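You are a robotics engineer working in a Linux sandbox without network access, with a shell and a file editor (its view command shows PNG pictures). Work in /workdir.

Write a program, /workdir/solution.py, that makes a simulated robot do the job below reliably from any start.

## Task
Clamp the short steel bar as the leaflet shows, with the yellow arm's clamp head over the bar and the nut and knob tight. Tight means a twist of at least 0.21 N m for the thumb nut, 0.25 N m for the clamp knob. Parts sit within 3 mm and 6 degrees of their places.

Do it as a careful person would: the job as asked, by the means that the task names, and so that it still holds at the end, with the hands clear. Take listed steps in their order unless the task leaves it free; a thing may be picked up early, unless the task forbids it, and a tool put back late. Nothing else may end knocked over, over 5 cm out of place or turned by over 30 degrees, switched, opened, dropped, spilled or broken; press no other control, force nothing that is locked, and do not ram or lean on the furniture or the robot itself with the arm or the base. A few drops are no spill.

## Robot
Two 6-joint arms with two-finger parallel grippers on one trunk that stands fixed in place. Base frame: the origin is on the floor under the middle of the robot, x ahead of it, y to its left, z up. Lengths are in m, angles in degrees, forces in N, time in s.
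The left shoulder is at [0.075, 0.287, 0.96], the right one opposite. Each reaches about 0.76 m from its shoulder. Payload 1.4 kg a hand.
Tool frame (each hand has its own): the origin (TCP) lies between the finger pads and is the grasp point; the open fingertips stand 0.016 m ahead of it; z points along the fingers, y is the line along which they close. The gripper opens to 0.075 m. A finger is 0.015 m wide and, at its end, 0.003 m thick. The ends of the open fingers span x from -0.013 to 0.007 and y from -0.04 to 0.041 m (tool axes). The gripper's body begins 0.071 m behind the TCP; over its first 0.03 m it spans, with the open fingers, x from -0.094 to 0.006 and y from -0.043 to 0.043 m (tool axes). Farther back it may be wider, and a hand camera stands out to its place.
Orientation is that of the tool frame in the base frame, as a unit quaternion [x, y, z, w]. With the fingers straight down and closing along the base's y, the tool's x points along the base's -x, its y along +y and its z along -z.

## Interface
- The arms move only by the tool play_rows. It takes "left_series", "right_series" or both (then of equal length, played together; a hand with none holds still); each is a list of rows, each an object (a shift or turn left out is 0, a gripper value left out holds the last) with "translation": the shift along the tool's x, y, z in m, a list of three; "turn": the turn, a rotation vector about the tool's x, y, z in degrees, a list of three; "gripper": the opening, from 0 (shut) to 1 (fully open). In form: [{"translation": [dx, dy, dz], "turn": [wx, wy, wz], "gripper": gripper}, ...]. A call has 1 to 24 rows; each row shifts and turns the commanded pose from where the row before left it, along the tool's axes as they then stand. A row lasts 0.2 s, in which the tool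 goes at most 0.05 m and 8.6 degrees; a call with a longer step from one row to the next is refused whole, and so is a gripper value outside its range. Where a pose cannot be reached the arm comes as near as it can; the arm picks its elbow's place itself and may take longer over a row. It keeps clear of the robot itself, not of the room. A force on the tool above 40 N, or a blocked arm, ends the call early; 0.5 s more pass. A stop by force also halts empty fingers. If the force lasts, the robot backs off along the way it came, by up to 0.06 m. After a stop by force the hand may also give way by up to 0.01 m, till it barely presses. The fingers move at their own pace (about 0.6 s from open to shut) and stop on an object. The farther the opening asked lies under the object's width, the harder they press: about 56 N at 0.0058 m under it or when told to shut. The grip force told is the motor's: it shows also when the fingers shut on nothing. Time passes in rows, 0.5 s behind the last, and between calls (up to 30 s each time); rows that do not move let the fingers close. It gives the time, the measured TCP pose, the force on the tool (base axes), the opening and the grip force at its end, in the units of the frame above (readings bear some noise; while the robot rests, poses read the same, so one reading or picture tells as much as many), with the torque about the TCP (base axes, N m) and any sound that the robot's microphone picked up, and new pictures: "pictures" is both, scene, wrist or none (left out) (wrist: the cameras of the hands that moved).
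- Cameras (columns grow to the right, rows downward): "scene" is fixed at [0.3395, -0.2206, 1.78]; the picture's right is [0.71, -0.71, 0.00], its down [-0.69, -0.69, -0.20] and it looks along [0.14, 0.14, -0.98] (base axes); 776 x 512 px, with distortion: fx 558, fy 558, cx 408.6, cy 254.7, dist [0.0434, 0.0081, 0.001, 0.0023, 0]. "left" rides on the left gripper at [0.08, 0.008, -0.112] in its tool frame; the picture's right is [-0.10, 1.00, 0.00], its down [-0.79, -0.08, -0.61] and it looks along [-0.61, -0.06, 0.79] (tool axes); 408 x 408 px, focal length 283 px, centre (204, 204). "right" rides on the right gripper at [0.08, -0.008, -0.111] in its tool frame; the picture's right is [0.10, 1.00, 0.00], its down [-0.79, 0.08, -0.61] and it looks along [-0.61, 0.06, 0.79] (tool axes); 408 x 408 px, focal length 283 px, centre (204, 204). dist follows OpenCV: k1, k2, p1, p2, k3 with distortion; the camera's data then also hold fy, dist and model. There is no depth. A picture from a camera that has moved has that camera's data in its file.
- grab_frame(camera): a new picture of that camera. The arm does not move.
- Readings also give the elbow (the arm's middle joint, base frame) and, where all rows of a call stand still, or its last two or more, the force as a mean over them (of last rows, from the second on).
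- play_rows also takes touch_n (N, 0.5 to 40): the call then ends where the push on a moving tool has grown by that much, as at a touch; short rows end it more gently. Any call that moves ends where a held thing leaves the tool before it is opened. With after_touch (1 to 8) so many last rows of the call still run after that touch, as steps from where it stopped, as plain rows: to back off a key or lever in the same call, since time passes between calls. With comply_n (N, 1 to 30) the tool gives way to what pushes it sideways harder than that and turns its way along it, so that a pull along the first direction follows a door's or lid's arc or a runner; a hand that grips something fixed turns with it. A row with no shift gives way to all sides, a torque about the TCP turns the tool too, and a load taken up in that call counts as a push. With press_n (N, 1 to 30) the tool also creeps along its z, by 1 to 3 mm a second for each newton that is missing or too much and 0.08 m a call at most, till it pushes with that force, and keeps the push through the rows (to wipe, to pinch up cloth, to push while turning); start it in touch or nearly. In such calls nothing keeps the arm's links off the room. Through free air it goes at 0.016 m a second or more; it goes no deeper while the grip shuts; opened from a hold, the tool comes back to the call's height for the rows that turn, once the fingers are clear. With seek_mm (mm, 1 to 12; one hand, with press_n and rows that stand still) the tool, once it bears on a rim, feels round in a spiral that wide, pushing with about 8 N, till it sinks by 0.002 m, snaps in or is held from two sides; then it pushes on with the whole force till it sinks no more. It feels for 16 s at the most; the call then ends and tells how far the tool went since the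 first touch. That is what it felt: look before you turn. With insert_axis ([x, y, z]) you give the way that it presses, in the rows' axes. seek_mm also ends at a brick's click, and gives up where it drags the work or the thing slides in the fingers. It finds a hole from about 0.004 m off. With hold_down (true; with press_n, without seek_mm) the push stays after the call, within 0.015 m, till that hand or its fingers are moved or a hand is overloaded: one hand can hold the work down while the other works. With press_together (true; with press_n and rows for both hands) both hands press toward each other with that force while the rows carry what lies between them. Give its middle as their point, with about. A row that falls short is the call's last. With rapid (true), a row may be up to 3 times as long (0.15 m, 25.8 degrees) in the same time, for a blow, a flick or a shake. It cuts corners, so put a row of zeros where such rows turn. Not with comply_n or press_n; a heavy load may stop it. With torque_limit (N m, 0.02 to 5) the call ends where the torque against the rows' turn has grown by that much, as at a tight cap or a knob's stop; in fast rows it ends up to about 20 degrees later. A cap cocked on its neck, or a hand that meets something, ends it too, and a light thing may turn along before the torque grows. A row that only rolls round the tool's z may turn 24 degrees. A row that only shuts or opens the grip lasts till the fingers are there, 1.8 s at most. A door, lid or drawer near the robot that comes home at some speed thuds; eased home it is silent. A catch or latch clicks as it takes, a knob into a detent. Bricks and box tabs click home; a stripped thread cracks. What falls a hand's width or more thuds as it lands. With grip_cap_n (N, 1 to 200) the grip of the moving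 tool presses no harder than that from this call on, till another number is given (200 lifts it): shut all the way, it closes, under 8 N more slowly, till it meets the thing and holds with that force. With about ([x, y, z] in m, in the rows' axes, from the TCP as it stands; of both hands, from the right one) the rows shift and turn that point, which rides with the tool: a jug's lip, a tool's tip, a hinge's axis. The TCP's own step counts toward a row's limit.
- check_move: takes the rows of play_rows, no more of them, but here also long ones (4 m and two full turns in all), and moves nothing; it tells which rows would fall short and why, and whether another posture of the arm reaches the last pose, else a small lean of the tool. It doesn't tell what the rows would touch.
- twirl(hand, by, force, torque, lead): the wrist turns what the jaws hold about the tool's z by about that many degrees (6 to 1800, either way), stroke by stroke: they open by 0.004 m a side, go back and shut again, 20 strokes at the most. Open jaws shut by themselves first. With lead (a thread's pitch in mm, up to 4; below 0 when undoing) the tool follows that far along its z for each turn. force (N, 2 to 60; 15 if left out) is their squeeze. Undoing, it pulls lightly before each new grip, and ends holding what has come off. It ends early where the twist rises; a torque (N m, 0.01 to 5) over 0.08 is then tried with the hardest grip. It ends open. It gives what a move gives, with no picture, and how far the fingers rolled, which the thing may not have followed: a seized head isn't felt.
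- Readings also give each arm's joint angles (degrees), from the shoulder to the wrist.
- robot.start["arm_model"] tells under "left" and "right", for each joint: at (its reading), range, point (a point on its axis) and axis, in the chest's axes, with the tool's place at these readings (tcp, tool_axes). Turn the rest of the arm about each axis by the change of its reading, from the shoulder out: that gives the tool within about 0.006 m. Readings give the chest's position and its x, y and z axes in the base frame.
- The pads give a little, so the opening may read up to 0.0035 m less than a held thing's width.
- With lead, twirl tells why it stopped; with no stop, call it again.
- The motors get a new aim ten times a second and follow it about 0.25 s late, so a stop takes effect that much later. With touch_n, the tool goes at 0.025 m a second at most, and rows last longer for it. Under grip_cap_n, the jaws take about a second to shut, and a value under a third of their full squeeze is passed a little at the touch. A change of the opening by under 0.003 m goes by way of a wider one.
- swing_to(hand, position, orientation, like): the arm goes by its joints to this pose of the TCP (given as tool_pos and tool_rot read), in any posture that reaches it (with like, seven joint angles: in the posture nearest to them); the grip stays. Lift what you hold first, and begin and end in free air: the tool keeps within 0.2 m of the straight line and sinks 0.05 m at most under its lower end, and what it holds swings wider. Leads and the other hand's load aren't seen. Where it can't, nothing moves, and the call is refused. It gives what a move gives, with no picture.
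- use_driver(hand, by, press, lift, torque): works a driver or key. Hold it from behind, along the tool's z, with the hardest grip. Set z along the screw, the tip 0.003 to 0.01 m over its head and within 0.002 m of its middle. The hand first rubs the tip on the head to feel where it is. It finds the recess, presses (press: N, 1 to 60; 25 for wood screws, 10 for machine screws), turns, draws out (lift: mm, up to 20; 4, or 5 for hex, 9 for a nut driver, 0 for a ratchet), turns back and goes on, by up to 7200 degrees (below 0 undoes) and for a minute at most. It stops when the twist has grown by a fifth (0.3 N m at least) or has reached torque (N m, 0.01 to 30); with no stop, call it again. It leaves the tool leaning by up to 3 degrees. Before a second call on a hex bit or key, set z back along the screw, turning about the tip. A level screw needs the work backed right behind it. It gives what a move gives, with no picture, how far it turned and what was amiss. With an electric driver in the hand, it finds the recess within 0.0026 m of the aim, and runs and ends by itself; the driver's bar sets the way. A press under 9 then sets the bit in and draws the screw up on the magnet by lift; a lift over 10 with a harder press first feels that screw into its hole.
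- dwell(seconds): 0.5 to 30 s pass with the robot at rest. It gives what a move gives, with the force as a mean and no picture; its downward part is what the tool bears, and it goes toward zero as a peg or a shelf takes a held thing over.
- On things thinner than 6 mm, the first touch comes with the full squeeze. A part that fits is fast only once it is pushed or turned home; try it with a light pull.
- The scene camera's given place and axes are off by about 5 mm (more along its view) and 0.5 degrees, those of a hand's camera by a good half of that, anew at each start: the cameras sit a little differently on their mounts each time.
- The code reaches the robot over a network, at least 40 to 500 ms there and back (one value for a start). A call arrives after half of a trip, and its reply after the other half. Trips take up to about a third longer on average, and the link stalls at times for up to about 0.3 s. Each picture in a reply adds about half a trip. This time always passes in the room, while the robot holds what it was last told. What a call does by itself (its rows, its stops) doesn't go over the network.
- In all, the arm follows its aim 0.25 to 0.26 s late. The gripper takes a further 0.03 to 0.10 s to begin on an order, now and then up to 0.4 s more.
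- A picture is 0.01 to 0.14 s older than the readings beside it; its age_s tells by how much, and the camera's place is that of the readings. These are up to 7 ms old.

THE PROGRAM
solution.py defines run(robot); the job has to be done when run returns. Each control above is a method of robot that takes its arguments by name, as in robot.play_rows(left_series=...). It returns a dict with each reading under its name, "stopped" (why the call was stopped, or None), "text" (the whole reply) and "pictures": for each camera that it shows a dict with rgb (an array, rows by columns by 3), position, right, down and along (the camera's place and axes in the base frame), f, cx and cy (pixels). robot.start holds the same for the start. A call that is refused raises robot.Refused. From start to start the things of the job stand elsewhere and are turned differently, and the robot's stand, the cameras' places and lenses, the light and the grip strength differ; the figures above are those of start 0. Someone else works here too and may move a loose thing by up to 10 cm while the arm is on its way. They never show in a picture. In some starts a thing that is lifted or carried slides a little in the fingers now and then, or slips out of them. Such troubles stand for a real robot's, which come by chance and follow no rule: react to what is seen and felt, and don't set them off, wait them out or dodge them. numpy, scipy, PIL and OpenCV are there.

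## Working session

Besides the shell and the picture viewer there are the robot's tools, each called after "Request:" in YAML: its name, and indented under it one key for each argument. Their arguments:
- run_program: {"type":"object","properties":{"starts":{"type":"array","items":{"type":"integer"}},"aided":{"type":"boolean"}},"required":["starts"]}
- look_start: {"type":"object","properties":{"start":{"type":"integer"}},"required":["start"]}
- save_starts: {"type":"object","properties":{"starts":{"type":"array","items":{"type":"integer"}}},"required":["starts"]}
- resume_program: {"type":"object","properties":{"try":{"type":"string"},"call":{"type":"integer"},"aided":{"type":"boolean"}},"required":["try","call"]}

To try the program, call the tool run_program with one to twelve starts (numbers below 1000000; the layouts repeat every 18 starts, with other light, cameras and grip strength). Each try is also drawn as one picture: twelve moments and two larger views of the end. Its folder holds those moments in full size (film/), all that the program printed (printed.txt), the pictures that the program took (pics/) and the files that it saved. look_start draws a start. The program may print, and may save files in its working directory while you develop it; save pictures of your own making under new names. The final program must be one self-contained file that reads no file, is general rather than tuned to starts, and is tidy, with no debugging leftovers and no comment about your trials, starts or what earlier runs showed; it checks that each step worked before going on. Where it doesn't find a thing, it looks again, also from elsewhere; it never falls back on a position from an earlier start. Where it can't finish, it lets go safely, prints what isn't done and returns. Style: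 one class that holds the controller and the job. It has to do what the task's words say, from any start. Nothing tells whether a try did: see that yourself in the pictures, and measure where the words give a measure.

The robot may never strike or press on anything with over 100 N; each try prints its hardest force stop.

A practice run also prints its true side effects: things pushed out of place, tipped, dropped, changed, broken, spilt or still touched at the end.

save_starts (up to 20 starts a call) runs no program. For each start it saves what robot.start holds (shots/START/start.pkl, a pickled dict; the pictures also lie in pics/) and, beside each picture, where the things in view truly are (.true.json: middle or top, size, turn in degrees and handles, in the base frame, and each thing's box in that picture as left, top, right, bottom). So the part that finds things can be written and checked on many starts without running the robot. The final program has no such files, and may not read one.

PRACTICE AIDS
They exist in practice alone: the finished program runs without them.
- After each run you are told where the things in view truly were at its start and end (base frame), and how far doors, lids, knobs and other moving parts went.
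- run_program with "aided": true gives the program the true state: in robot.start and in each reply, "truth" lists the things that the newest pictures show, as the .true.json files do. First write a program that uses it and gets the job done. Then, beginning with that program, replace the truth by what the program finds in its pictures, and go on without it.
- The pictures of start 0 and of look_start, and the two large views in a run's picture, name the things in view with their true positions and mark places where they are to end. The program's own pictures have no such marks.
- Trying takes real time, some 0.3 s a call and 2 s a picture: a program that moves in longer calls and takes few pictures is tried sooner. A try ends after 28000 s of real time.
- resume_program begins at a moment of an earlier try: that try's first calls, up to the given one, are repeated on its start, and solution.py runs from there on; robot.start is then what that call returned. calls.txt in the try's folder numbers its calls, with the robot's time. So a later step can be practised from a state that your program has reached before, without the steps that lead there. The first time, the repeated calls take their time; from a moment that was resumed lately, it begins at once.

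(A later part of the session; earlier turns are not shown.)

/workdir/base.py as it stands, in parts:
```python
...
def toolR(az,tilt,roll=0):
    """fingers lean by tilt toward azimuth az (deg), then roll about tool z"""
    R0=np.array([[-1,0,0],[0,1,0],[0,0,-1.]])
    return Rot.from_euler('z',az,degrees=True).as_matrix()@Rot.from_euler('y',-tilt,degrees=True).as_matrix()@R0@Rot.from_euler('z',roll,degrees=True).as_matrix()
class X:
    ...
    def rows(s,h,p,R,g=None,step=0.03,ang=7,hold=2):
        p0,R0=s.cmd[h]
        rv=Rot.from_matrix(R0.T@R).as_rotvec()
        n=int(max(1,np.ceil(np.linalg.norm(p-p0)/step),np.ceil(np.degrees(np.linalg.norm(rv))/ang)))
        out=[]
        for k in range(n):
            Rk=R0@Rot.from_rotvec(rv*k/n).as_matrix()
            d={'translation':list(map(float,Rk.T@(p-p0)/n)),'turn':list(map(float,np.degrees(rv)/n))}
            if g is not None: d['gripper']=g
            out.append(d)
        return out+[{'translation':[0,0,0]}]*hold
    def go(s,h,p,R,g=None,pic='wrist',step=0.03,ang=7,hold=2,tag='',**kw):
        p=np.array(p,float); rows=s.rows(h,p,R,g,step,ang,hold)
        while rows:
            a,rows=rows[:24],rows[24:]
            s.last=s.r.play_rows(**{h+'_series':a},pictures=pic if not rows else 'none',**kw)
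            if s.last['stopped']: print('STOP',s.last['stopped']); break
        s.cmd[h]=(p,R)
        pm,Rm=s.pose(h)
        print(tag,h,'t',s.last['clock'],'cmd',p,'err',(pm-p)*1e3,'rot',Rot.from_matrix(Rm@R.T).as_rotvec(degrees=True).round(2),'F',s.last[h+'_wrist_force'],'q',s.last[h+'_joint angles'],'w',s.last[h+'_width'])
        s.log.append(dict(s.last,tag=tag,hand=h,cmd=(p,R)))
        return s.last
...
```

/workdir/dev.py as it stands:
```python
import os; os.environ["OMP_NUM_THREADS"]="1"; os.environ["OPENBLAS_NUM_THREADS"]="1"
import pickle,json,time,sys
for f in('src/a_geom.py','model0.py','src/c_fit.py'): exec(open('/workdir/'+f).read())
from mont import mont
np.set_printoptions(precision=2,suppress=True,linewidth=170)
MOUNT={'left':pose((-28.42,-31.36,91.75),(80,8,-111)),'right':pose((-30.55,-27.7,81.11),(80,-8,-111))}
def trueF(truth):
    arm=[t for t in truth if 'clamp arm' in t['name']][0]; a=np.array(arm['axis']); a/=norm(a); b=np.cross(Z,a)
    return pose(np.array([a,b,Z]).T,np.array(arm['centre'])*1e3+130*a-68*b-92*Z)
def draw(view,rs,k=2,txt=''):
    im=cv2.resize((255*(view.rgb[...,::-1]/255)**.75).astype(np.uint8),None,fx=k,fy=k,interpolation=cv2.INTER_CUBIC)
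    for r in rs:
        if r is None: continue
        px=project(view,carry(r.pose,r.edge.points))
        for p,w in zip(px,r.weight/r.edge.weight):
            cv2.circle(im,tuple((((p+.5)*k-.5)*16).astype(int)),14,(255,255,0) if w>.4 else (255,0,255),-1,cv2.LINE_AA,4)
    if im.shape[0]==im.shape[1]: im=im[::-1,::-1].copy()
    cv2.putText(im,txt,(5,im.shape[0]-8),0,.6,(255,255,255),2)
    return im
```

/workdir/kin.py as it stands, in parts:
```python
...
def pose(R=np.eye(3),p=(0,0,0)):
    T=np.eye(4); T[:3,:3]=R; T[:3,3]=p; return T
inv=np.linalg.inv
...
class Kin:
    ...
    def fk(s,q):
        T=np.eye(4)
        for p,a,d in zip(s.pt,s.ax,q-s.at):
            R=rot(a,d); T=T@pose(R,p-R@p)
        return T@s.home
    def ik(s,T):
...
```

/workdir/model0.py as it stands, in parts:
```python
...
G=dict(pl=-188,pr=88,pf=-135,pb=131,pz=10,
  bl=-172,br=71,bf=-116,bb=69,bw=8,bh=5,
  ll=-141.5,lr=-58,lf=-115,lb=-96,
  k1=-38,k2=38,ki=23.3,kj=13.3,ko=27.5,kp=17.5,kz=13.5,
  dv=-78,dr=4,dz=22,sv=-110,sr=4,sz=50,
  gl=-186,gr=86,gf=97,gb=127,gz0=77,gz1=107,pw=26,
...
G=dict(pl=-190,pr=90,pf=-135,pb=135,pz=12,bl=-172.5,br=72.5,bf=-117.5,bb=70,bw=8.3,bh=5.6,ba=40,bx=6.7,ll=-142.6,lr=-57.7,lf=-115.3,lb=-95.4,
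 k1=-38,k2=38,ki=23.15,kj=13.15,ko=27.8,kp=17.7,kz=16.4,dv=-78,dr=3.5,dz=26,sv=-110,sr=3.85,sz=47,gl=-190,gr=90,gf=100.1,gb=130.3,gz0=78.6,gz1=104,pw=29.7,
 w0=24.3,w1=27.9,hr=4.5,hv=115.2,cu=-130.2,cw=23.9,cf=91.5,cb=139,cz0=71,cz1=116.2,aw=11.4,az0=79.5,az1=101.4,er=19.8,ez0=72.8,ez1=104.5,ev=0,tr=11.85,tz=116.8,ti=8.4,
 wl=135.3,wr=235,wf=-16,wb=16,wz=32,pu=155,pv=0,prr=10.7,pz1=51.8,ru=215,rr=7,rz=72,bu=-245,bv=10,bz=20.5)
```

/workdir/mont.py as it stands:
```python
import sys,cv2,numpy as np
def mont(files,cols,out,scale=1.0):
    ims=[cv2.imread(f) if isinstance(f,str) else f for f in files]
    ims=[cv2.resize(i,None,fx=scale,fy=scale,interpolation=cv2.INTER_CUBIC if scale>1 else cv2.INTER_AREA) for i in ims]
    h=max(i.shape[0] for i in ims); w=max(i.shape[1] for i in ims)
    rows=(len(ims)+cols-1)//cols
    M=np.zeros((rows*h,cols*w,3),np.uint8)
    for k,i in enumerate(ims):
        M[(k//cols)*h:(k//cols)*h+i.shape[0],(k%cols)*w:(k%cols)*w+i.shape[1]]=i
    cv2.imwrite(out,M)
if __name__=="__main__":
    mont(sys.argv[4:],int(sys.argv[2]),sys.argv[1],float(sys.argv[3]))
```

```bash
cd /workdir
cat > solution.py <<'E'
import sys; sys.path.insert(0,'/workdir')
from base import *
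from kin import *
def run(robot):
    sys.stdout=open('out.txt','w')
    x=X(robot); h='right'; R=toolR(40,15); p=np.array([0.47,-0.10,0.85]); k=Kin(robot.start,h)
    x.go('left',[0.27,0.45,1.0],toolR(0,0),pic='none')
    x.go(h,[0.42,-0.12,0.95],R,g=0,pic='none'); x.go(h,p,R,pic='none')
    def rep(t):
        pm,Rm=x.pose(h); c=x.cmd[h]; q=np.array(x.last[h+'_joint angles'])[[0,1,3,4,5,6]]
        print(t,x.last['clock'],'cmd',((c[0]-p)*1e3).round(1),'at',((pm-p)*1e3).round(1),'dq',(q-k.ik(pose(c[1],c[0]*1e3))[0]).round(1),'F',x.last[h+'_wrist_force'],x.last[h+'_moment'],x.last['stopped'])
    def path(pts,t,**kw):
        rows=[]
        for pt in pts:
            pp,RR=pt if isinstance(pt,tuple) else (p+np.array(pt)/1e3,R)
            rows+=x.rows(h,pp,RR,hold=0); x.cmd[h]=(pp,RR)
        x.last=robot.play_rows(right_series=rows,**kw); rep(t)
    path([[0,0,0]],'still'); path([[0,0,0]]*5,'still')
    for a in range(3):
        e=np.eye(3)[a]
        for s in(1,2,3,4,6,8,6,4,2,0,-2,-4,0): path([e*s],'step%d'%a)
    def dither(t,amp,n,off=(0,0,0)):
        q0=k.ik(pose(R,p*1e3+off))[0]; pts=[]
        T0=k.fk(q0)
        for i in range(n):
            T=pose(R,p*1e3+off)@inv(T0)@k.fk(q0+amp*(1-i/n)*(-1)**i); pts.append((T[:3,3]/1e3,T[:3,:3]))
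        path(pts+[off],t)
    rng=np.random.default_rng(0)
    for amp,n in((1.0,8),(2.0,8),(2.0,16)):
        for i in range(4):
            path([rng.normal(0,12,3),[0,0,0]],'jump'); dither('dither %s %s'%(amp,n),amp*np.array([.5,.6,.6,1,1,1]),n)
    dither('dither+1',2*np.array([.5,.6,.6,1,1,1]),12,(1,0,0));dither('dither+1',2*np.array([.5,.6,.6,1,1,1]),12,(1,1,0));dither('dither+1',2*np.array([.5,.6,.6,1,1,1]),12,(1,1,1))
    p=np.array([0.44,-0.03,0.79]); path([[0,0,50],[0,0,0],[0,0,0]],'over')
    path([[0,0,-5*i] for i in range(1,10)],'touch',touch_n=6); print(x.last['text'][:300])
    path([[0,0,-45]]*2,'still'); path([[0,0,-45+10*i] for i in range(1,5)],'up40')
    print(robot.check_move(right_series=[{'translation':[0,0,0.9]}]))
    x.last=robot.swing_to(hand=h,position=list(p),orientation=list(Rot.from_matrix(R).as_quat())); x.cmd[h]=(p,R); rep('swing'); print(x.last['text'][:200])
    path([[0,0,0]]*2,'still')
    path([[0,0,-10],[0,0,-15]],'down')
    for i in range(16,40,2): path([[0,0,-i]],'push')
    path([[0,0,-15]],'up')
    path([[0,0,-15]]*12,'press',press_n=8,insert_axis=list(R.T@[0,0,-1])); print(x.last['text'][:300])
    path([[0,0,-15]]*3,'still'); path([[0,0,5]],'up20'); path([[0,0,100]],'up')
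    sys.stdout.close(); sys.stdout=sys.__stdout__
E
```

```text
(no output)
```

Request:
run_program:
  starts: [6]

```text
start 6: the program crashed; ended at 44 s after 45 calls; force stops 0; side effects: none; picture: runs/005_start6/film.png
truly, at the start (base frame, m): vee block middle [0.229, 0.135, 0.755], turned 22.0 degrees; vee block middle [0.381, 0.255, 0.755], turned -44.0 degrees; end stop middle [0.32, 0.312, 0.753], turned -50.0 degrees; short steel bar middle [0.326, 0.148, 0.76], turned -45.0 degrees; index pin middle [0.601, -0.141, 0.767], turned -45.0 degrees; small ram middle [0.644, -0.184, 0.776], turned -45.0 degrees; thumb nut middle [0.523, -0.185, 0.748], turned 153.0 degrees; clamp knob middle [0.688, -0.262, 0.754], turned 59.0 degrees; small clamp arm middle [0.447, 0.108, 0.832], slid to 0.0 (shut 0.0, open 0.164); leaflet middle [0.657, 0.298, 0.873], turned -55.0 degrees
truly, at the end (base frame, m): vee block middle [0.229, 0.135, 0.755], turned 22.0 degrees; vee block middle [0.381, 0.255, 0.755], turned -44.0 degrees; end stop middle [0.32, 0.312, 0.753], turned -50.0 degrees; short steel bar middle [0.326, 0.148, 0.76], turned -45.0 degrees; index pin middle [0.601, -0.141, 0.767], turned -45.0 degrees; small ram middle [0.644, -0.184, 0.776], turned -45.0 degrees; thumb nut middle [0.523, -0.185, 0.748], turned 153.0 degrees; clamp knob middle [0.688, -0.262, 0.754], turned 59.0 degrees; small clamp arm middle [0.447, 0.108, 0.832], slid to 0.0 (shut 0.0, open 0.164); flat parts box right lid wing middle [0.057, 0.648, 0.741], turned to 0.0 degrees (shut 90.0, open 0.0); leaflet middle [0.2, 0.816, 0.873], turned -45.0 degrees; leaflet middle [0.657, 0.298, 0.873], turned -55.0 degrees
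truly, parts that move: small clamp arm slides from 0 (shut) to 164 (open) mm: 0 at the start, 0 to 0 on the way, 0 at the end; flat parts box right lid wing turns from 90 (shut) to 0 (open) degrees: 0 at the start, 0 to 0 on the way, 0 at the end
Traceback (most recent call last):
  File "solution.py", line 31, in run
    path([rng.normal(0,12,3),[0,0,0]],'jump'); dither('dither %s %s'%(amp,n),amp*np.array([.5,.6,.6,1,1,1]),n)
                                               ~~~~~~^^^^^^^^^^^^^^^^^^^^^^^^^^^^^^^^^^^^^^^^^^^^^^^^^^^^^^^^^
  File "solution.py", line 27, in dither
    path(pts+[off],t)
    ~~~~^^^^^^^^^^^^^
  File "solution.py", line 15, in path
    pp,RR=pt if isinstance(pt,tuple) else (p+np.array(pt)/1e3,R)
    ^^^^^
ValueError: too many values to unpack (expected 2)
```

```bash
cd /workdir; cat runs/005_start6/out.txt | cut -c1-250 | sed 's/  */ /g; s/ None$//'
```

```text
 left t 3.2 cmd [0.27 0.45 1. ] err [-3.5 -2.5 2.5] rot [ 0.46 -0.11 0.11] F [-3.2, -3.0, -3.0] q [-30.3, 3.9, 0.0, 95.4, 80.4, 90.3, -30.2] w 0.0751
 right t 6.8 cmd [ 0.42 -0.12 0.95] err [-3.5 -4. 2.2] rot [-0.22 0.14 -0.29] F [-4.4, -2.5, -1.8] q [26.3, 23.9, 0.0, 81.2, 60.5, 86.7, -13.0] w 0.0
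 right t 8.6 cmd [ 0.47 -0.1 0.85] err [-6.1 -3. 2.3] rot [-0.33 0.08 -0.16] F [-6.3, -1.1, -0.5] q [26.1, 39.6, 0.0, 79.6, 46.4, 86.7, -13.4] w 0.0
still 9.4 cmd [0. 0. 0.] at [-6. -3.1 2.3] dq [ 0.1 -1.5 1.8 -0.2 0.3 0.2] F [-5.4, -1.0, 0.2] [-0.05, 0.05, -0.05]
still 11.0 cmd [0. 0. 0.] at [-5.9 -3.1 2.4] dq [ 0.1 -1.5 1.8 -0.2 0.3 0.2] F [-5.5, -2.5, 0.0] [-0.05, 0.03, -0.03]
step0 11.8 cmd [1. 0. 0.] at [-2.4 -2.3 2.9] dq [ 0.1 -1.3 1.5 -0.3 0.3 0.1] F [-5.3, -1.8, -0.3] [-0.02, -0.02, -0.05]
step0 12.6 cmd [2. 0. 0.] at [-0.9 -1.3 2.6] dq [ 0.1 -1.2 1.4 -0.5 0.3 0.2] F [-10.9, -4.5, -0.8] [0.0, -0.08, 0.01]
step0 13.4 cmd [3. 0. 0.] at [ 1.5 -0.3 2.3] dq [ 0.2 -1. 1.1 -0.7 0.3 0.2] F [-6.2, -3.1, -1.6] [-0.01, -0.01, -0.03]
step0 14.2 cmd [4. 0. 0.] at [2.4 0.1 2.3] dq [ 0.3 -1. 1.2 -0.7 0.4 0.3] F [-5.5, -2.2, -0.2] [-0.05, -0.06, -0.03]
step0 15.0 cmd [6. 0. 0.] at [4.2 0.8 1.8] dq [ 0.3 -0.9 1.2 -0.8 0.4 0.4] F [-8.7, -3.8, -0.8] [0.02, -0.07, -0.02]
step0 15.8 cmd [8. 0. 0.] at [6.9 1.5 2.9] dq [ 0.4 -0.9 0.9 -0.7 0.4 0.4] F [-7.5, -2.4, -1.8] [0.03, -0.06, -0.05]
step0 16.6 cmd [6. 0. 0.] at [6.8 1.7 3.1] dq [ 0.3 -0.5 0.2 -0.3 0.4 0.3] F [-2.0, -0.2, 0.1] [0.02, -0.05, -0.02]
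step0 17.4 cmd [4. 0. 0.] at [5.7 1.2 2.3] dq [ 0.2 -0.1 -0.2 -0.1 0.4 0.2] F [4.3, 1.9, 1.6] [-0.04, 0.03, -0.03]
step0 18.2 cmd [2. 0. 0.] at [4.1 0.7 0.7] dq [ 0.1 0.3 -0.6 0.2 0.3 0.1] F [2.8, 2.4, 1.3] [-0.04, -0.05, -0.01]
step0 19.1 cmd [0. 0. 0.] at [ 0.9 -1. -2.8] dq [-0.1 0.6 -0.6 0.3 0.3 -0. ] F [8.3, 3.9, 0.1] [-0.03, 0.04, -0.03]
step0 19.9 cmd [-2. 0. 0.] at [-2.3 -1. -5.7] dq [ 0. 0.9 -0.3 0.1 0.3 -0. ] F [4.9, 2.0, 0.9] [-0.03, 0.05, 0.04]
step0 20.7 cmd [-4. 0. 0.] at [-3.6 -1.6 -4.9] dq [-0.1 0.9 -0.5 0.2 0.2 -0.1] F [4.7, 1.7, 0.8] [-0.08, 0.04, -0.02]
step0 21.5 cmd [0. 0. 0.] at [-2.1 -1.6 -3.9] dq [ 0. 0.1 0.6 -0.2 0.3 0.1] F [-3.4, -2.3, -1.7] [-0.02, -0.04, 0.01]
step1 22.3 cmd [0. 1. 0.] at [-2.2 -1.2 -3.8] dq [ 0. 0. 0.7 -0.3 0.3 -0. ] F [-2.8, -1.9, -0.9] [-0.03, -0.02, 0.01]
step1 23.1 cmd [0. 2. 0.] at [-1.8 -0.2 -3.1] dq [ 0. -0.1 0.8 -0.3 0.2 -0.1] F [-3.9, -2.1, -0.3] [-0.03, -0.01, 0.04]
step1 23.9 cmd [0. 3. 0.] at [-1.8 -0.1 -3. ] dq [-0.1 -0.2 1. -0.4 0.2 -0.3] F [-3.6, -2.2, -1.7] [-0.04, -0.04, 0.05]
step1 24.7 cmd [0. 4. 0.] at [-1.5 0.6 -2.8] dq [-0.2 -0.3 1. -0.5 0.2 -0.2] F [-3.5, -2.7, -0.1] [-0.01, -0.02, 0.06]
step1 25.6 cmd [0. 6. 0.] at [0.1 3.7 0.3] dq [-0.1 -0.5 0.7 -0.5 0.1 -0.2] F [-5.4, -2.7, -0.6] [0.05, -0.06, 0.02]
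step1 26.4 cmd [0. 8. 0.] at [0.2 6.5 1.9] dq [-0.1 -0.7 0.6 -0.4 0.1 -0.1] F [-5.1, -2.5, 0.5] [0.01, -0.08, 0.06]
step1 27.2 cmd [0. 6. 0.] at [0.3 6.3 2. ] dq [ 0.1 -0.5 0.4 -0.4 0.1 0.1] F [-0.6, -1.1, 0.4] [-0.01, 0.01, 0.07]
step1 28.0 cmd [0. 4. 0.] at [0.9 5. 2.1] dq [ 0.1 -0.3 0. -0.3 0.2 0.2] F [6.3, 3.2, 0.6] [-0.02, -0.01, -0.04]
step1 28.8 cmd [0. 2. 0.] at [0.6 4.1 1.2] dq [ 0.3 -0.1 -0.2 -0.1 0.2 0.5] F [2.0, 2.2, 0.6] [-0.04, 0.03, -0.01]
step1 29.6 cmd [0. 0. 0.] at [-1.2 2. -0.5] dq [ 0.4 0.1 -0.1 0. 0.3 0.5] F [3.3, 2.7, 0.7] [-0.02, 0.01, -0.06]
step1 30.4 cmd [ 0. -2. 0.] at [-0.5 0. -1.5] dq [ 0.4 0.3 -0.2 0. 0.4 0.5] F [4.0, 3.4, 1.0] [-0.07, 0.05, -0.06]
step1 31.2 cmd [ 0. -4. 0.] at [-1. -1.9 -2.3] dq [ 0.4 0.4 -0.2 0.1 0.4 0.5] F [7.6, 2.8, -1.0] [-0.05, 0.04, -0.08]
step1 32.0 cmd [0. 0. 0.] at [-1.6 -0.9 -2.8] dq [ 0.1 0.1 0.4 -0.2 0.3 0.1] F [-0.2, 0.2, -0.7] [-0.01, -0.02, 0.02]
step2 32.8 cmd [0. 0. 1.] at [-1.7 -0.6 -2.7] dq [ 0.1 0.2 0.6 -0.4 0.3 0.1] F [0.0, 0.6, -0.4] [-0.02, 0.0, 0.03]
step2 33.7 cmd [0. 0. 2.] at [-0.9 -1.8 -2.7] dq [ 0. 0.3 0.6 -0.6 0.3 0.1] F [-6.5, -2.4, -1.9] [0.04, -0.06, -0.03]
step2 34.5 cmd [0. 0. 3.] at [-1.6 -0.8 -2.5] dq [ 0.1 0.3 0.7 -0.7 0.3 0.1] F [-2.3, -0.4, -1.6] [0.01, -0.06, -0.01]
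step2 35.3 cmd [0. 0. 4.] at [-1.7 -0.5 -1.5] dq [ 0.1 0.4 0.6 -0.6 0.3 0.1] F [-4.2, -2.3, -2.4] [0.02, -0.06, -0.01]
step2 36.1 cmd [0. 0. 6.] at [-2.3 -0.7 -0.9] dq [ 0.1 0.4 0.8 -0.6 0.3 0.1] F [-2.1, -1.4, -1.6] [0.01, -0.04, 0.04]
step2 37.0 cmd [0. 0. 8.] at [-1.9 -0.9 0.2] dq [ 0.1 0.5 0.8 -0.7 0.3 0.1] F [-1.8, -0.2, -0.9] [0.01, -0.07, 0.0]
step2 37.8 cmd [0. 0. 6.] at [-1.6 -1.5 0.2] dq [ 0. 0.5 0.5 -0.3 0.3 0.1] F [-0.9, -0.6, -1.4] [0.02, -0.03, -0.01]
step2 38.6 cmd [0. 0. 4.] at [-1.6 -1.1 0. ] dq [ 0.1 0.4 0.3 -0.1 0.3 0.1] F [0.9, 0.5, -0.9] [-0.07, 0.03, 0.02]
step2 39.4 cmd [0. 0. 2.] at [-0.8 -0.7 0.1] dq [ 0.1 0.3 -0. 0. 0.3 0.1] F [0.9, 0.1, 0.1] [-0.01, 0.07, -0.01]
step2 40.2 cmd [0. 0. 0.] at [ 0.5 -0.6 -0.1] dq [ 0. 0. -0.1 0. 0.3 0.1] F [5.9, 4.1, 1.3] [-0.04, 0.04, -0.01]
step2 41.0 cmd [ 0. 0. -2.] at [ 1. -0.3 -0.3] dq [ 0. 0. -0.3 0.2 0.3 0.1] F [2.0, 1.8, 1.1] [-0.03, 0.01, -0.03]
step2 41.8 cmd [ 0. 0. -4.] at [ 1.1 0.1 -1.7] dq [ 0. -0.1 -0.3 0.2 0.3 0.1] F [1.5, 1.1, 1.2] [-0.04, 0.04, 0.0]
step2 42.6 cmd [0. 0. 0.] at [ 0.8 0.2 -1.5] dq [ 0.1 0.1 0.1 -0.5 0.3 0.1] F [-1.8, -0.9, -1.0] [0.0, -0.11, 0.0]
jump 43.6 cmd [0. 0. 0.] at [ 0.6 -0.6 0.6] dq [ 0. 0.1 -0.5 0.4 0.3 0.1] F [-5.0, -2.2, 0.0] [-0.02, 0.05, -0.04]
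```

```bash
cd /workdir; python3 - <<'E'
s=open('solution.py').read()
s=s.replace("path(pts+[off],t)","path(pts+[list(off)],t)").replace("for a in range(3):","for a in range(0):")
s=s.replace("    def dither(","""    for i in range(4): path([[0,0,0.01*i]]*1,'tiny')
    for i in range(3): path([[0,0,0.2*(j%2)] for j in range(9)],'tiny9')
    def dither(""")
open('solution.py','w').write(s)
E
```

```text
(no output)
```

Request:
run_program:
  starts: [6]
  aided: true

```text
start 6: the program ran to its end; ended at 115 s after 64 calls; force stops 0; side effects: none; picture: runs/006_start6/film.png
truly, at the start (base frame, m): vee block middle [0.229, 0.135, 0.755], turned 22.0 degrees; vee block middle [0.381, 0.255, 0.755], turned -44.0 degrees; end stop middle [0.32, 0.312, 0.753], turned -50.0 degrees; short steel bar middle [0.326, 0.148, 0.76], turned -45.0 degrees; index pin middle [0.601, -0.141, 0.767], turned -45.0 degrees; small ram middle [0.644, -0.184, 0.776], turned -45.0 degrees; thumb nut middle [0.523, -0.185, 0.748], turned 153.0 degrees; clamp knob middle [0.688, -0.262, 0.754], turned 59.0 degrees; small clamp arm middle [0.447, 0.108, 0.832], slid to 0.0 (shut 0.0, open 0.164); leaflet middle [0.657, 0.298, 0.873], turned -55.0 degrees
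truly, at the end (base frame, m): vee block middle [0.229, 0.135, 0.755], turned 22.0 degrees; vee block middle [0.381, 0.255, 0.755], turned -44.0 degrees; end stop middle [0.32, 0.312, 0.753], turned -50.0 degrees; short steel bar middle [0.326, 0.148, 0.76], turned -45.0 degrees; index pin middle [0.601, -0.141, 0.767], turned -45.0 degrees; small ram middle [0.644, -0.184, 0.776], turned -45.0 degrees; thumb nut middle [0.523, -0.185, 0.748], turned 153.0 degrees; clamp knob middle [0.688, -0.262, 0.754], turned 59.0 degrees; small clamp arm middle [0.447, 0.108, 0.832], slid to 0.0 (shut 0.0, open 0.164); leaflet middle [0.657, 0.298, 0.873], turned -55.0 degrees; flat parts box right lid wing middle [0.057, 0.648, 0.741], turned to 0.0 degrees (shut 90.0, open 0.0); leaflet middle [0.2, 0.816, 0.873], turned -45.0 degrees
truly, parts that move: small clamp arm slides from 0 (shut) to 164 (open) mm: 0 at the start, 0 to 0 on the way, 0 at the end; flat parts box right lid wing turns from 90 (shut) to 0 (open) degrees: 0 at the start, 0 to 0 on the way, 0 at the end
```

```bash
cd /workdir; tail -n +4 runs/006_start6/out.txt | cut -c1-350 | sed 's/  */ /g; s/ None$//' | grep -v '^left_'
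```

```text
still 9.4 cmd [0. 0. 0.] at [-6. -3.2 2.5] dq [ 0.1 -1.3 1.5 0.2 0.3 0.2] F [-5.1, -0.9, 0.2] [-0.06, 0.05, -0.05]
still 11.0 cmd [0. 0. 0.] at [-5.8 -3.2 2.5] dq [ 0.1 -1.3 1.5 0.2 0.3 0.2] F [-5.3, -2.4, 0.0] [-0.06, 0.03, -0.03]
tiny 11.8 cmd [0. 0. 0.] at [-5.8 -3.2 2.5] dq [ 0. -1.3 1.4 0.2 0.3 0.2] F [-5.5, -1.0, 0.8] [-0.04, 0.02, -0.05]
tiny 12.6 cmd [0. 0. 0.] at [-5.7 -3.2 2.5] dq [ 0. -1.3 1.4 0.2 0.3 0.2] F [-5.5, -1.1, 0.2] [-0.05, 0.02, -0.01]
tiny 13.4 cmd [0. 0. 0.] at [-5.6 -3.2 2.5] dq [ 0. -1.3 1.4 0.2 0.3 0.2] F [-4.5, -1.9, -0.4] [-0.05, 0.02, -0.08]
tiny 14.2 cmd [0. 0. 0.] at [-5.5 -3.2 2.6] dq [ 0. -1.3 1.4 0.1 0.3 0.2] F [-4.9, -2.4, -0.2] [-0.04, 0.04, -0.03]
tiny9 16.6 cmd [0. 0. 0.] at [-2.7 -1.2 2.3] dq [ 0.1 -0.7 0.6 0.1 0.3 0.2] F [-6.5, -2.5, -0.7] [-0.03, -0.01, -0.02]
tiny9 19.0 cmd [0. 0. 0.] at [-0.3 -0.2 2.3] dq [ 0.1 -0.4 0. 0.1 0.3 0.2] F [-5.7, -2.0, 0.1] [0.02, 0.0, -0.06]
tiny9 21.4 cmd [0. 0. 0.] at [0. 0.9 2.9] dq [ 0.2 -0.4 -0.1 0.1 0.3 0.2] F [-1.9, -1.7, 0.1] [0.0, -0.04, -0.01]
jump 22.4 cmd [0. 0. 0.] at [0.7 0.8 4.5] dq [ 0.2 -0.4 -0.5 0.5 0.3 0.2] F [-1.8, -0.2, 0.5] [-0.01, 0.02, -0.03]
dither 1.0 8 24.9 cmd [0. 0. 0.] at [0.1 0.3 1.6] dq [ 0. -0.3 0. 0. -0. 0.1] F [-4.6, -0.7, 0.9] [-0.03, -0.04, -0.03]
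jump 25.9 cmd [0. 0. 0.] at [ 0.6 -0.5 1.1] dq [-0.1 -0.3 0.2 -0.2 -0. -0.1] F [2.1, 0.0, 1.1] [0.01, 0.08, 0.04]
dither 1.0 8 28.3 cmd [0. 0. 0.] at [-1. -0.5 1.1] dq [ 0. -0.3 0.2 0. 0.1 0.2] F [-2.0, -0.7, 0.6] [-0.03, 0.0, -0.02]
jump 29.3 cmd [0. 0. 0.] at [-0.1 -0.5 -8.3] dq [-0.1 1.5 -0.8 0.3 0.1 0.1] F [6.5, 3.6, -1.9] [0.0, 0.03, -0.05]
dither 1.0 8 31.7 cmd [0. 0. 0.] at [-0.4 -0.6 -3. ] dq [ 0. 0.4 -0.1 0.1 0.1 0.1] F [-1.3, -0.6, -0.8] [-0.02, -0.01, 0.0]
jump 32.6 cmd [0. 0. 0.] at [ 0.3 -0.3 6.1] dq [ 0. -1. 0.1 0.2 0.1 0.1] F [-7.4, -3.0, -0.3] [0.02, -0.04, 0.02]
dither 1.0 8 35.1 cmd [0. 0. 0.] at [0.8 0.4 3.4] dq [ 0. -0.6 0.1 -0.1 -0. -0.1] F [-0.3, -0.7, -0.5] [-0.03, 0.01, -0.01]
jump 36.5 cmd [0. 0. 0.] at [-0.9 1.8 3.5] dq [ 0.2 -0.9 0.7 -0.6 0.1 0.4] F [-8.1, -2.7, 0.7] [0.05, -0.11, -0.02]
dither 2.0 8 39.5 cmd [0. 0. 0.] at [-0.6 0.1 -0.7] dq [ 0.1 0.1 -0.1 0.1 0.2 0.2] F [2.1, 1.5, 0.2] [-0.03, 0.03, -0.02]
jump 40.5 cmd [0. 0. 0.] at [-1.2 -1.2 1.9] dq [ 0. -0.4 0.1 0.3 0.2 0.2] F [-1.7, 0.5, 0.4] [-0.03, -0.03, -0.05]
dither 2.0 8 43.5 cmd [0. 0. 0.] at [ 0. -0.3 0.1] dq [ 0. -0.1 -0.1 0. -0. -0.2] F [2.4, 1.2, 0.1] [-0.02, 0.08, 0.02]
jump 44.5 cmd [0. 0. 0.] at [-0.5 0.9 -4.9] dq [ 0.1 0.7 -0.3 0. -0. 0.1] F [5.0, 3.4, 0.1] [-0.02, 0.02, -0.01]
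dither 2.0 8 47.5 cmd [0. 0. 0.] at [-1.2 -3. -3.1] dq [-0.2 0. 0.5 -0.1 0.2 -0. ] F [2.7, 0.7, -0.1] [0.01, 0.02, 0.0]
jump 48.5 cmd [0. 0. 0.] at [ 3.6 -3.4 -0.5] dq [-0.5 0.4 -0.7 0.3 0.1 -0.2] F [1.4, -1.0, 0.6] [-0.06, 0.05, 0.02]
dither 2.0 8 51.5 cmd [0. 0. 0.] at [-0.4 -1.7 -1. ] dq [-0.1 0. 0.1 0.1 0.1 -0. ] F [1.1, 0.8, -0.3] [-0.08, 0.03, 0.02]
jump 52.5 cmd [0. 0. 0.] at [ 0.3 -1. -5.6] dq [-0.1 0.9 -0.4 0.1 0.1 -0.1] F [6.5, 3.1, -0.2] [-0.05, -0.01, 0.0]
dither 2.0 16 57.7 cmd [0. 0. 0.] at [-1. 0.1 -1.1] dq [ 0.1 -0.2 0.3 -0.2 0.1 0.2] F [-0.5, -0.1, -0.1] [0.04, -0.04, 0.06]
jump 58.8 cmd [0. 0. 0.] at [-1.6 0.3 3. ] dq [ 0.1 -0.9 0.8 -0.4 0.1 0.2] F [-6.4, -4.0, -0.3] [-0.02, -0.01, 0.03]
dither 2.0 16 64.0 cmd [0. 0. 0.] at [-0.8 -0.9 -2.5] dq [ 0. 0. 0.5 -0.4 0.2 0.1] F [-0.6, -0.4, -1.5] [0.02, -0.03, 0.04]
jump 65.0 cmd [0. 0. 0.] at [-3.1 -1.7 0.8] dq [ 0. -0.8 1.1 -0.3 0.2 0.2] F [-5.0, -3.0, -0.9] [0.01, -0.05, -0.01]
dither 2.0 16 70.2 cmd [0. 0. 0.] at [ 0.1 -0.4 1.2] dq [ 0. -0.4 0.4 -0.3 0.2 0.2] F [3.8, 1.2, 1.4] [-0.04, 0.07, -0.07]
jump 71.2 cmd [0. 0. 0.] at [1.6 0.9 3.2] dq [ 0.1 -0.3 -0.4 0.1 0.2 0.2] F [3.4, 2.0, 1.1] [-0.02, 0.01, -0.03]
dither 2.0 16 76.4 cmd [0. 0. 0.] at [-1.9 -1.4 -2.4] dq [-0.1 -0.1 0.6 -0.2 0.1 0.1] F [2.4, 0.9, 0.5] [0.02, 0.01, 0.01]
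dither+1 80.4 cmd [1. 0. 0.] at [ 2.2 -0.7 2. ] dq [-0.1 -0.5 0.3 -0.3 0.1 -0.1] F [1.3, 1.0, 1.0] [-0.06, 0.01, -0.02]
dither+1 84.4 cmd [1. 1. 0.] at [-0.8 1. -0.5] dq [ 0.2 -0.3 0.5 -0.1 0.2 0.2] F [-1.8, -0.7, -0.3] [0.0, 0.01, -0.01]
dither+1 88.4 cmd [1. 1. 1.] at [ 0.5 0.6 -1.6] dq [ 0.1 0.2 0.3 -0.4 0.1 -0.1] F [0.3, 0.3, -1.7] [-0.04, -0.03, -0.02]
over 90.2 cmd [0. 0. 0.] at [ 3.2 -0.7 8.9] dq [-0.4 -1.2 0. 0.2 -0.3 -0.4] F [0.8, 0.3, 2.5] [-0.02, 0.1, 0.01]
touch 92.7 cmd [ 0. 0. -45.] at [ 3.3 0.3 -21.1] dq [-0.3 -3. -0.5 2.5 -0.3 -0.3] F [0.3, 0.6, 0.2] [-0.01, 0.02, -0.01] stopped in row 9 (right hand): the force on the tool changed by as much as was asked; the commanded pose now lies on the row's line, as far along as the tool got
clock: 92.7
still 93.7 cmd [ 0. 0. -45.] at [ 3.4 0.3 -21. ] dq [-0.3 -3. -0.5 2.5 -0.3 -0.3] F [-0.2, -0.3, 0.6] [0.03, 0.02, 0.0]
up40 95.1 cmd [ 0. 0. -5.] at [-0.8 -3.8 9.9] dq [-0.5 -1.8 -0.3 2.4 -0.4 -0.3] F [0.1, -0.3, -2.3] [0.08, -0.07, -0.02]
{'stopped': None, 'text': 'right hand would fall short: row 1 (row 1: the arm is stretched; short by 0.651 m and 0.0 degrees; no clear posture reaches the last pose from here)', 'right hand would fall short': 'row 1 (row 1: the arm is stretched; short by 0.651 m and 0.0 degrees; no clear posture reaches the last pose from here)', 'truth': [{'name':
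swing 96.0 cmd [0. 0. 0.] at [2.9 0.1 8.2] dq [-0.3 -1. 0. 0.2 -0.2 -0.3] F [-3.9, -2.7, 1.6] [0.0, 0.09, 0.08]
clock: 96.0
still 97.0 cmd [0. 0. 0.] at [2.8 0.1 8.2] dq [-0.2 -1. 0. 0.2 -0.2 -0.3] F [-1.7, -2.5, 2.5] [-0.01, 0.02, 0.03]
down 98.0 cmd [ 0. 0. -15.] at [ 4.3 2. -6.6] dq [-0.2 -0.8 -0.8 0.5 -0.2 -0.2] F [-0.7, -0.2, 2.2] [-0.01, 0.04, 0.0]
push 98.8 cmd [ 0. 0. -16.] at [ 4.3 2. -7.8] dq [-0.2 -0.7 -0.9 0.6 -0.2 -0.2] F [0.9, 0.0, 1.4] [-0.02, 0.08, 0.04]
push 99.6 cmd [ 0. 0. -18.] at [ 3.8 1.8 -10.6] dq [-0.2 -0.7 -0.7 0.4 -0.2 -0.2] F [1.4, 0.3, 2.8] [0.0, 0.12, 0.04]
push 100.4 cmd [ 0. 0. -20.] at [ 2.7 1.3 -13.4] dq [-0.1 -0.8 -0.3 0.3 -0.2 -0.2] F [-2.7, -3.9, 2.1] [-0.01, 0.06, 0.04]
push 101.2 cmd [ 0. 0. -22.] at [ 3.2 1.4 -14.8] dq [-0.1 -0.8 -0.4 0.3 -0.2 -0.2] F [2.5, 1.3, 1.0] [-0.05, 0.08, 0.05]
push 102.0 cmd [ 0. 0. -24.] at [ 3.1 1.4 -17.2] dq [-0.1 -0.7 -0.5 0.4 -0.2 -0.2] F [-0.2, 0.0, 1.5] [-0.01, 0.06, 0.04]
push 102.8 cmd [ 0. 0. -26.] at [ 3.8 1.3 -18.9] dq [-0.2 -0.7 -0.3 0.2 -0.2 -0.2] F [2.9, 2.2, 2.0] [-0.04, 0.09, 0.0]
push 103.6 cmd [ 0. 0. -28.] at [ 3.5 1.7 -20.5] dq [-0.1 -0.8 -0.4 0.3 -0.2 -0.2] F [-1.8, -1.7, 2.2] [-0.02, 0.08, 0.03]
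push 104.4 cmd [ 0. 0. -30.] at [ 3.5 2. -21.5] dq [-0.1 -0.9 -0.5 0.5 -0.2 -0.2] F [-1.3, -1.0, 3.2] [0.04, 0.1, 0.03]
push 105.2 cmd [ 0. 0. -32.] at [ 3.5 2. -21.4] dq [-0.1 -1.1 -0.6 0.8 -0.2 -0.2] F [-1.3, -0.6, 3.6] [0.02, 0.02, 0.04]
push 106.0 cmd [ 0. 0. -34.] at [ 3.7 1.8 -21.5] dq [-0.2 -1.4 -0.7 1.1 -0.2 -0.2] F [0.4, 0.7, 4.7] [0.02, 0.09, 0.0]
push 106.8 cmd [ 0. 0. -36.] at [ 3.6 1.9 -21.7] dq [-0.1 -1.6 -0.7 1.4 -0.2 -0.2] F [-0.3, -0.5, 4.5] [0.06, 0.05, 0.05]
push 107.6 cmd [ 0. 0. -38.] at [ 3.6 2. -21.7] dq [-0.1 -1.8 -0.8 1.7 -0.2 -0.2] F [-1.5, -2.0, 6.3] [0.07, 0.03, 0.04]
up 108.4 cmd [ 0. 0. -15.] at [ 3.6 1.3 -20.3] dq [-0.2 0.6 0.2 -1.7 -0.2 -0.2] F [5.3, 4.6, -3.1] [0.04, -0.06, 0.07]
press 111.5 cmd [ 0. 0. -15.] at [ 2.2 0.3 -21.6] dq [-0.2 0.6 0.5 -1.7 -0.2 -0.2] F [1.8, 1.2, 10.0] [-0.02, 0.13, 0.03]
clock: 111.5
still 112.7 cmd [ 0. 0. -15.] at [ 2.1 0.3 -21.7] dq [-0.2 0.6 0.5 -1.7 -0.2 -0.2] F [1.2, 0.1, 9.3] [-0.04, 0.15, 0.05]
up20 113.5 cmd [0. 0. 5.] at [ 2.1 0.2 -20.9] dq [-0.2 2.5 1.7 -4.8 -0.2 -0.2] F [-0.3, -2.0, 0.6] [0.04, -0.04, 0.01]
up 114.8 cmd [ 0. 0. 100.] at [-3.1 -5. 58.8] dq [-0.3 1.9 6.2 -6.6 -0.2 -0.3] F [-3.2, -2.1, -2.7] [0.04, -0.04, -0.01]
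```

```bash
cd /workdir; python3 - <<'E'
s=open('solution.py').read()
s=s[:s.index("    path([[0,0,0]],'still')")]+'''
    q0=k.ik(pose(R,p*1e3))[0]; T0=k.fk(q0)
    def at(dq):
        T=pose(R,p*1e3)@inv(T0)@k.fk(q0+dq); return (T[:3,3]/1e3,T[:3,:3])
    one=np.ones(6); j7=np.eye(6)[5]
    for name,amp,per in(('all.03',.03*one,2),('all.1',.1*one,2),('all.3',.3*one,2),('all.6',.6*one,2),('all.1p4',.1*one,4),('all.3p4',.3*one,4),('j7',.5*j7,2),('j2',.1*np.eye(6)[1],2)):
        for sg in(1,-1):
            path([at(sg*np.array([2,-3,4,-2,2,3])),at(0*one),at(0*one)],'jump')
            for i in range(2): path([at(amp*([1,-1] if per==2 else [1,0,-1,0])[j%per]) for j in range(12)]+[at(0*one)],'   '+name)
    sys.stdout.close(); sys.stdout=sys.__stdout__
'''
s=s.replace(",'F',x.last[h+'_wrist_force'],x.last[h+'_moment'],x.last['stopped']","").replace("x.last['clock'],'cmd',((c[0]-p)*1e3).round(1),","")
open('solution.py','w').write(s)
E
```

```text
(no output)
```

Request:
run_program:
  starts: [6]
  aided: true

```text
start 6: the program ran to its end; ended at 131 s after 51 calls; force stops 0; side effects: none; picture: runs/007_start6/film.png
truly, at the start (base frame, m): vee block middle [0.229, 0.135, 0.755], turned 22.0 degrees; vee block middle [0.381, 0.255, 0.755], turned -44.0 degrees; end stop middle [0.32, 0.312, 0.753], turned -50.0 degrees; short steel bar middle [0.326, 0.148, 0.76], turned -45.0 degrees; index pin middle [0.601, -0.141, 0.767], turned -45.0 degrees; small ram middle [0.644, -0.184, 0.776], turned -45.0 degrees; thumb nut middle [0.523, -0.185, 0.748], turned 153.0 degrees; clamp knob middle [0.688, -0.262, 0.754], turned 59.0 degrees; small clamp arm middle [0.447, 0.108, 0.832], slid to 0.0 (shut 0.0, open 0.164); leaflet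 middle [0.657, 0.298, 0.873], turned -55.0 degrees
truly, at the end (base frame, m): vee block middle [0.229, 0.135, 0.755], turned 22.0 degrees; vee block middle [0.381, 0.255, 0.755], turned -44.0 degrees; end stop middle [0.32, 0.312, 0.753], turned -50.0 degrees; short steel bar middle [0.326, 0.148, 0.76], turned -45.0 degrees; index pin middle [0.601, -0.141, 0.767], turned -45.0 degrees; small ram middle [0.644, -0.184, 0.776], turned -45.0 degrees; thumb nut middle [0.523, -0.185, 0.748], turned 153.0 degrees; clamp knob middle [0.688, -0.262, 0.754], turned 59.0 degrees; small clamp arm middle [0.447, 0.108, 0.832], slid to 0.0 (shut 0.0, open 0.164); flat parts box right lid wing middle [0.057, 0.648, 0.741], turned to 0.0 degrees (shut 90.0, open 0.0); leaflet middle [0.2, 0.816, 0.873], turned -45.0 degrees; leaflet middle [0.657, 0.298, 0.873], turned -55.0 degrees
truly, parts that move: small clamp arm slides from 0 (shut) to 164 (open) mm: 0 at the start, 0 to 0 on the way, 0 at the end; flat parts box right lid wing turns from 90 (shut) to 0 (open) degrees: 0 at the start, 0 to 0 on the way, 0 at the end
```

```bash
cd /workdir; tail -n +4 runs/007_start6/out.txt | cut -c1-350 | sed 's/  */ /g' | paste - - -
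```

```text
jump at [-1.6 -0.3 5.3] dq [ 0.1 -1.3 0.9 -0.3 0.3 0.2]	 all.03 at [-0.3 0.1 3. ] dq [ 0.1 -0.6 0.2 0. 0.3 0.2]	 all.03 at [0.1 0.2 2.9] dq [ 0.1 -0.5 0.2 -0.1 0.3 0.2]
jump at [-0.3 -1.8 -5.7] dq [-0.3 0.7 0. -0.2 -0.2 -0.2]	 all.03 at [-0.7 -0.8 -5.4] dq [-0.1 0.6 0.1 -0.2 -0.2 -0.1]	 all.03 at [-0.8 -0.9 -5.4] dq [-0.1 0.5 0.2 -0.3 -0.2 -0.1]
jump at [-1.9 3.1 2.7] dq [ 0.5 -0.9 0.9 -0.7 0.3 0.7]	 all.1 at [1. 1.2 3.2] dq [ 0.1 -0.4 -0.2 0. 0.3 0.5]	 all.1 at [1.2 1.3 3.1] dq [ 0.1 -0.4 -0.1 -0.2 0.3 0.5]
jump at [ 1.6 -0.3 -4.3] dq [-0.2 1. -0.8 0.3 -0.3 -0.2]	 all.1 at [-1.5 0. -5.5] dq [ 0. 0.7 0.1 -0.2 -0.3 -0.1]	 all.1 at [-0.3 0.1 -4.3] dq [-0.1 0.7 -0.3 0. -0.3 -0.1]
jump at [-2.8 2.3 1.3] dq [ 0.5 -0.7 0.7 -0.4 0.3 0.7]	 all.3 at [2.1 0.6 3.4] dq [-0.1 -0.3 -0.4 0. -0. -0. ]	 all.3 at [2.3 1.6 2.8] dq [ 0. -0.2 -0.4 -0.1 -0. -0. ]
jump at [ 3. -0.8 -5.1] dq [-0.3 1.4 -1.5 0.6 -0.1 0.1]	 all.3 at [ 0.5 0.1 -5. ] dq [ 0. 0.8 -0.4 -0.1 -0. 0.2]	 all.3 at [ 1. 0.2 -5.1] dq [ 0. 0.8 -0.3 -0.2 0.1 0.1]
jump at [1.1 1.9 2.5] dq [ 0.3 -0.4 0. -0.3 0.3 0.3]	 all.6 at [4.2 2.2 1.6] dq [ 0. 0.5 -1.2 0.2 0.1 -0. ]	 all.6 at [ 4. 1.2 -1.2] dq [-0.1 0.5 -0.8 -0.3 -0. -0.1]
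jump at [ 3.2 -1.4 -7.5] dq [-0.4 1.4 -0.9 -0.1 -0.2 -0.1]	 all.6 at [ 1.4 0.4 -2.8] dq [ 0. 0.7 -0.7 0.2 -0. -0. ]	 all.6 at [ 0.9 -0.5 -4. ] dq [-0.2 0.6 -0.3 -0.2 -0.1 -0.1]
jump at [-0.1 2.7 1.5] dq [ 0.4 -0.4 0.2 -0.5 0.4 0.5]	 all.1p4 at [1.8 2.3 2.6] dq [ 0.2 -0.1 -0.5 -0.1 0.4 0.4]	 all.1p4 at [2.1 2.4 2.2] dq [ 0.2 0.1 -0.8 0.1 0.3 0.4]
jump at [ 1. 0.5 -8.1] dq [ 0. 1.6 -1. 0.2 -0. 0.1]	 all.1p4 at [-0.6 0.1 -6.6] dq [ 0. 1.2 -0.6 0.3 -0.1 0.1]	 all.1p4 at [ 0.6 0.8 -4.9] dq [ 0. 0.9 -0.6 0. -0.1 0.1]
jump at [-2.5 3.4 2. ] dq [ 0.6 -0.7 0.6 -0.4 0.4 0.8]	 all.3p4 at [1.3 2.1 1.9] dq [ 0.2 -0.1 -0.5 0.1 0.3 0.3]	 all.3p4 at [0.5 1.3 2. ] dq [ 0.2 0. -0.6 0.4 0.2 0.2]
jump at [ 1.2 -2.2 -6.9] dq [-0.4 1.4 -1. 0.5 -0.2 -0.2]	 all.3p4 at [-1. 0.7 -3.7] dq [ 0.1 0.7 -0.5 0.4 -0.2 0.1]	 all.3p4 at [-0.6 1.1 -3.2] dq [ 0.1 0.7 -0.6 0.3 -0. 0.1]
jump at [-1.1 3.1 3.1] dq [ 0.4 -0.7 0.4 -0.3 0.3 0.6]	 j7 at [0.4 1.7 3.5] dq [ 0.2 -0.4 -0.2 0. 0.3 0.3]	 j7 at [1.4 1.7 3.9] dq [ 0.2 -0.3 -0.5 0.3 0.2 0.1]
jump at [ 2.1 -0.8 -3.7] dq [-0.3 1.3 -1.7 1.1 -0.3 -0.3]	 j7 at [ 0.7 0.7 -3.3] dq [ 0. 0.8 -0.7 0.3 -0. 0.2]	 j7 at [ 0.6 0.2 -3.5] dq [-0.1 0.7 -0.6 0.3 -0.1 0.2]
jump at [-1. 2.8 5. ] dq [ 0.4 -0.8 0.1 0.1 0.3 0.4]	 j2 at [0.4 1. 4. ] dq [ 0.2 -0.6 -0.1 0.1 0.3 0.2]	 j2 at [1.2 1.3 4.3] dq [ 0.2 -0.4 -0.5 0.3 0.3 0.2]
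jump at [ 1.5 -0.9 -5.5] dq [-0.2 1.4 -1.2 0.6 -0.1 -0. ]	 j2 at [ 0.1 -0.3 -5. ] dq [-0.1 1. -0.8 0.4 -0.1 0.1]	 j2 at [ 0.4 -0.1 -4.6] dq [-0.1 0.9 -0.7 0.4 -0.1 0.1]
```

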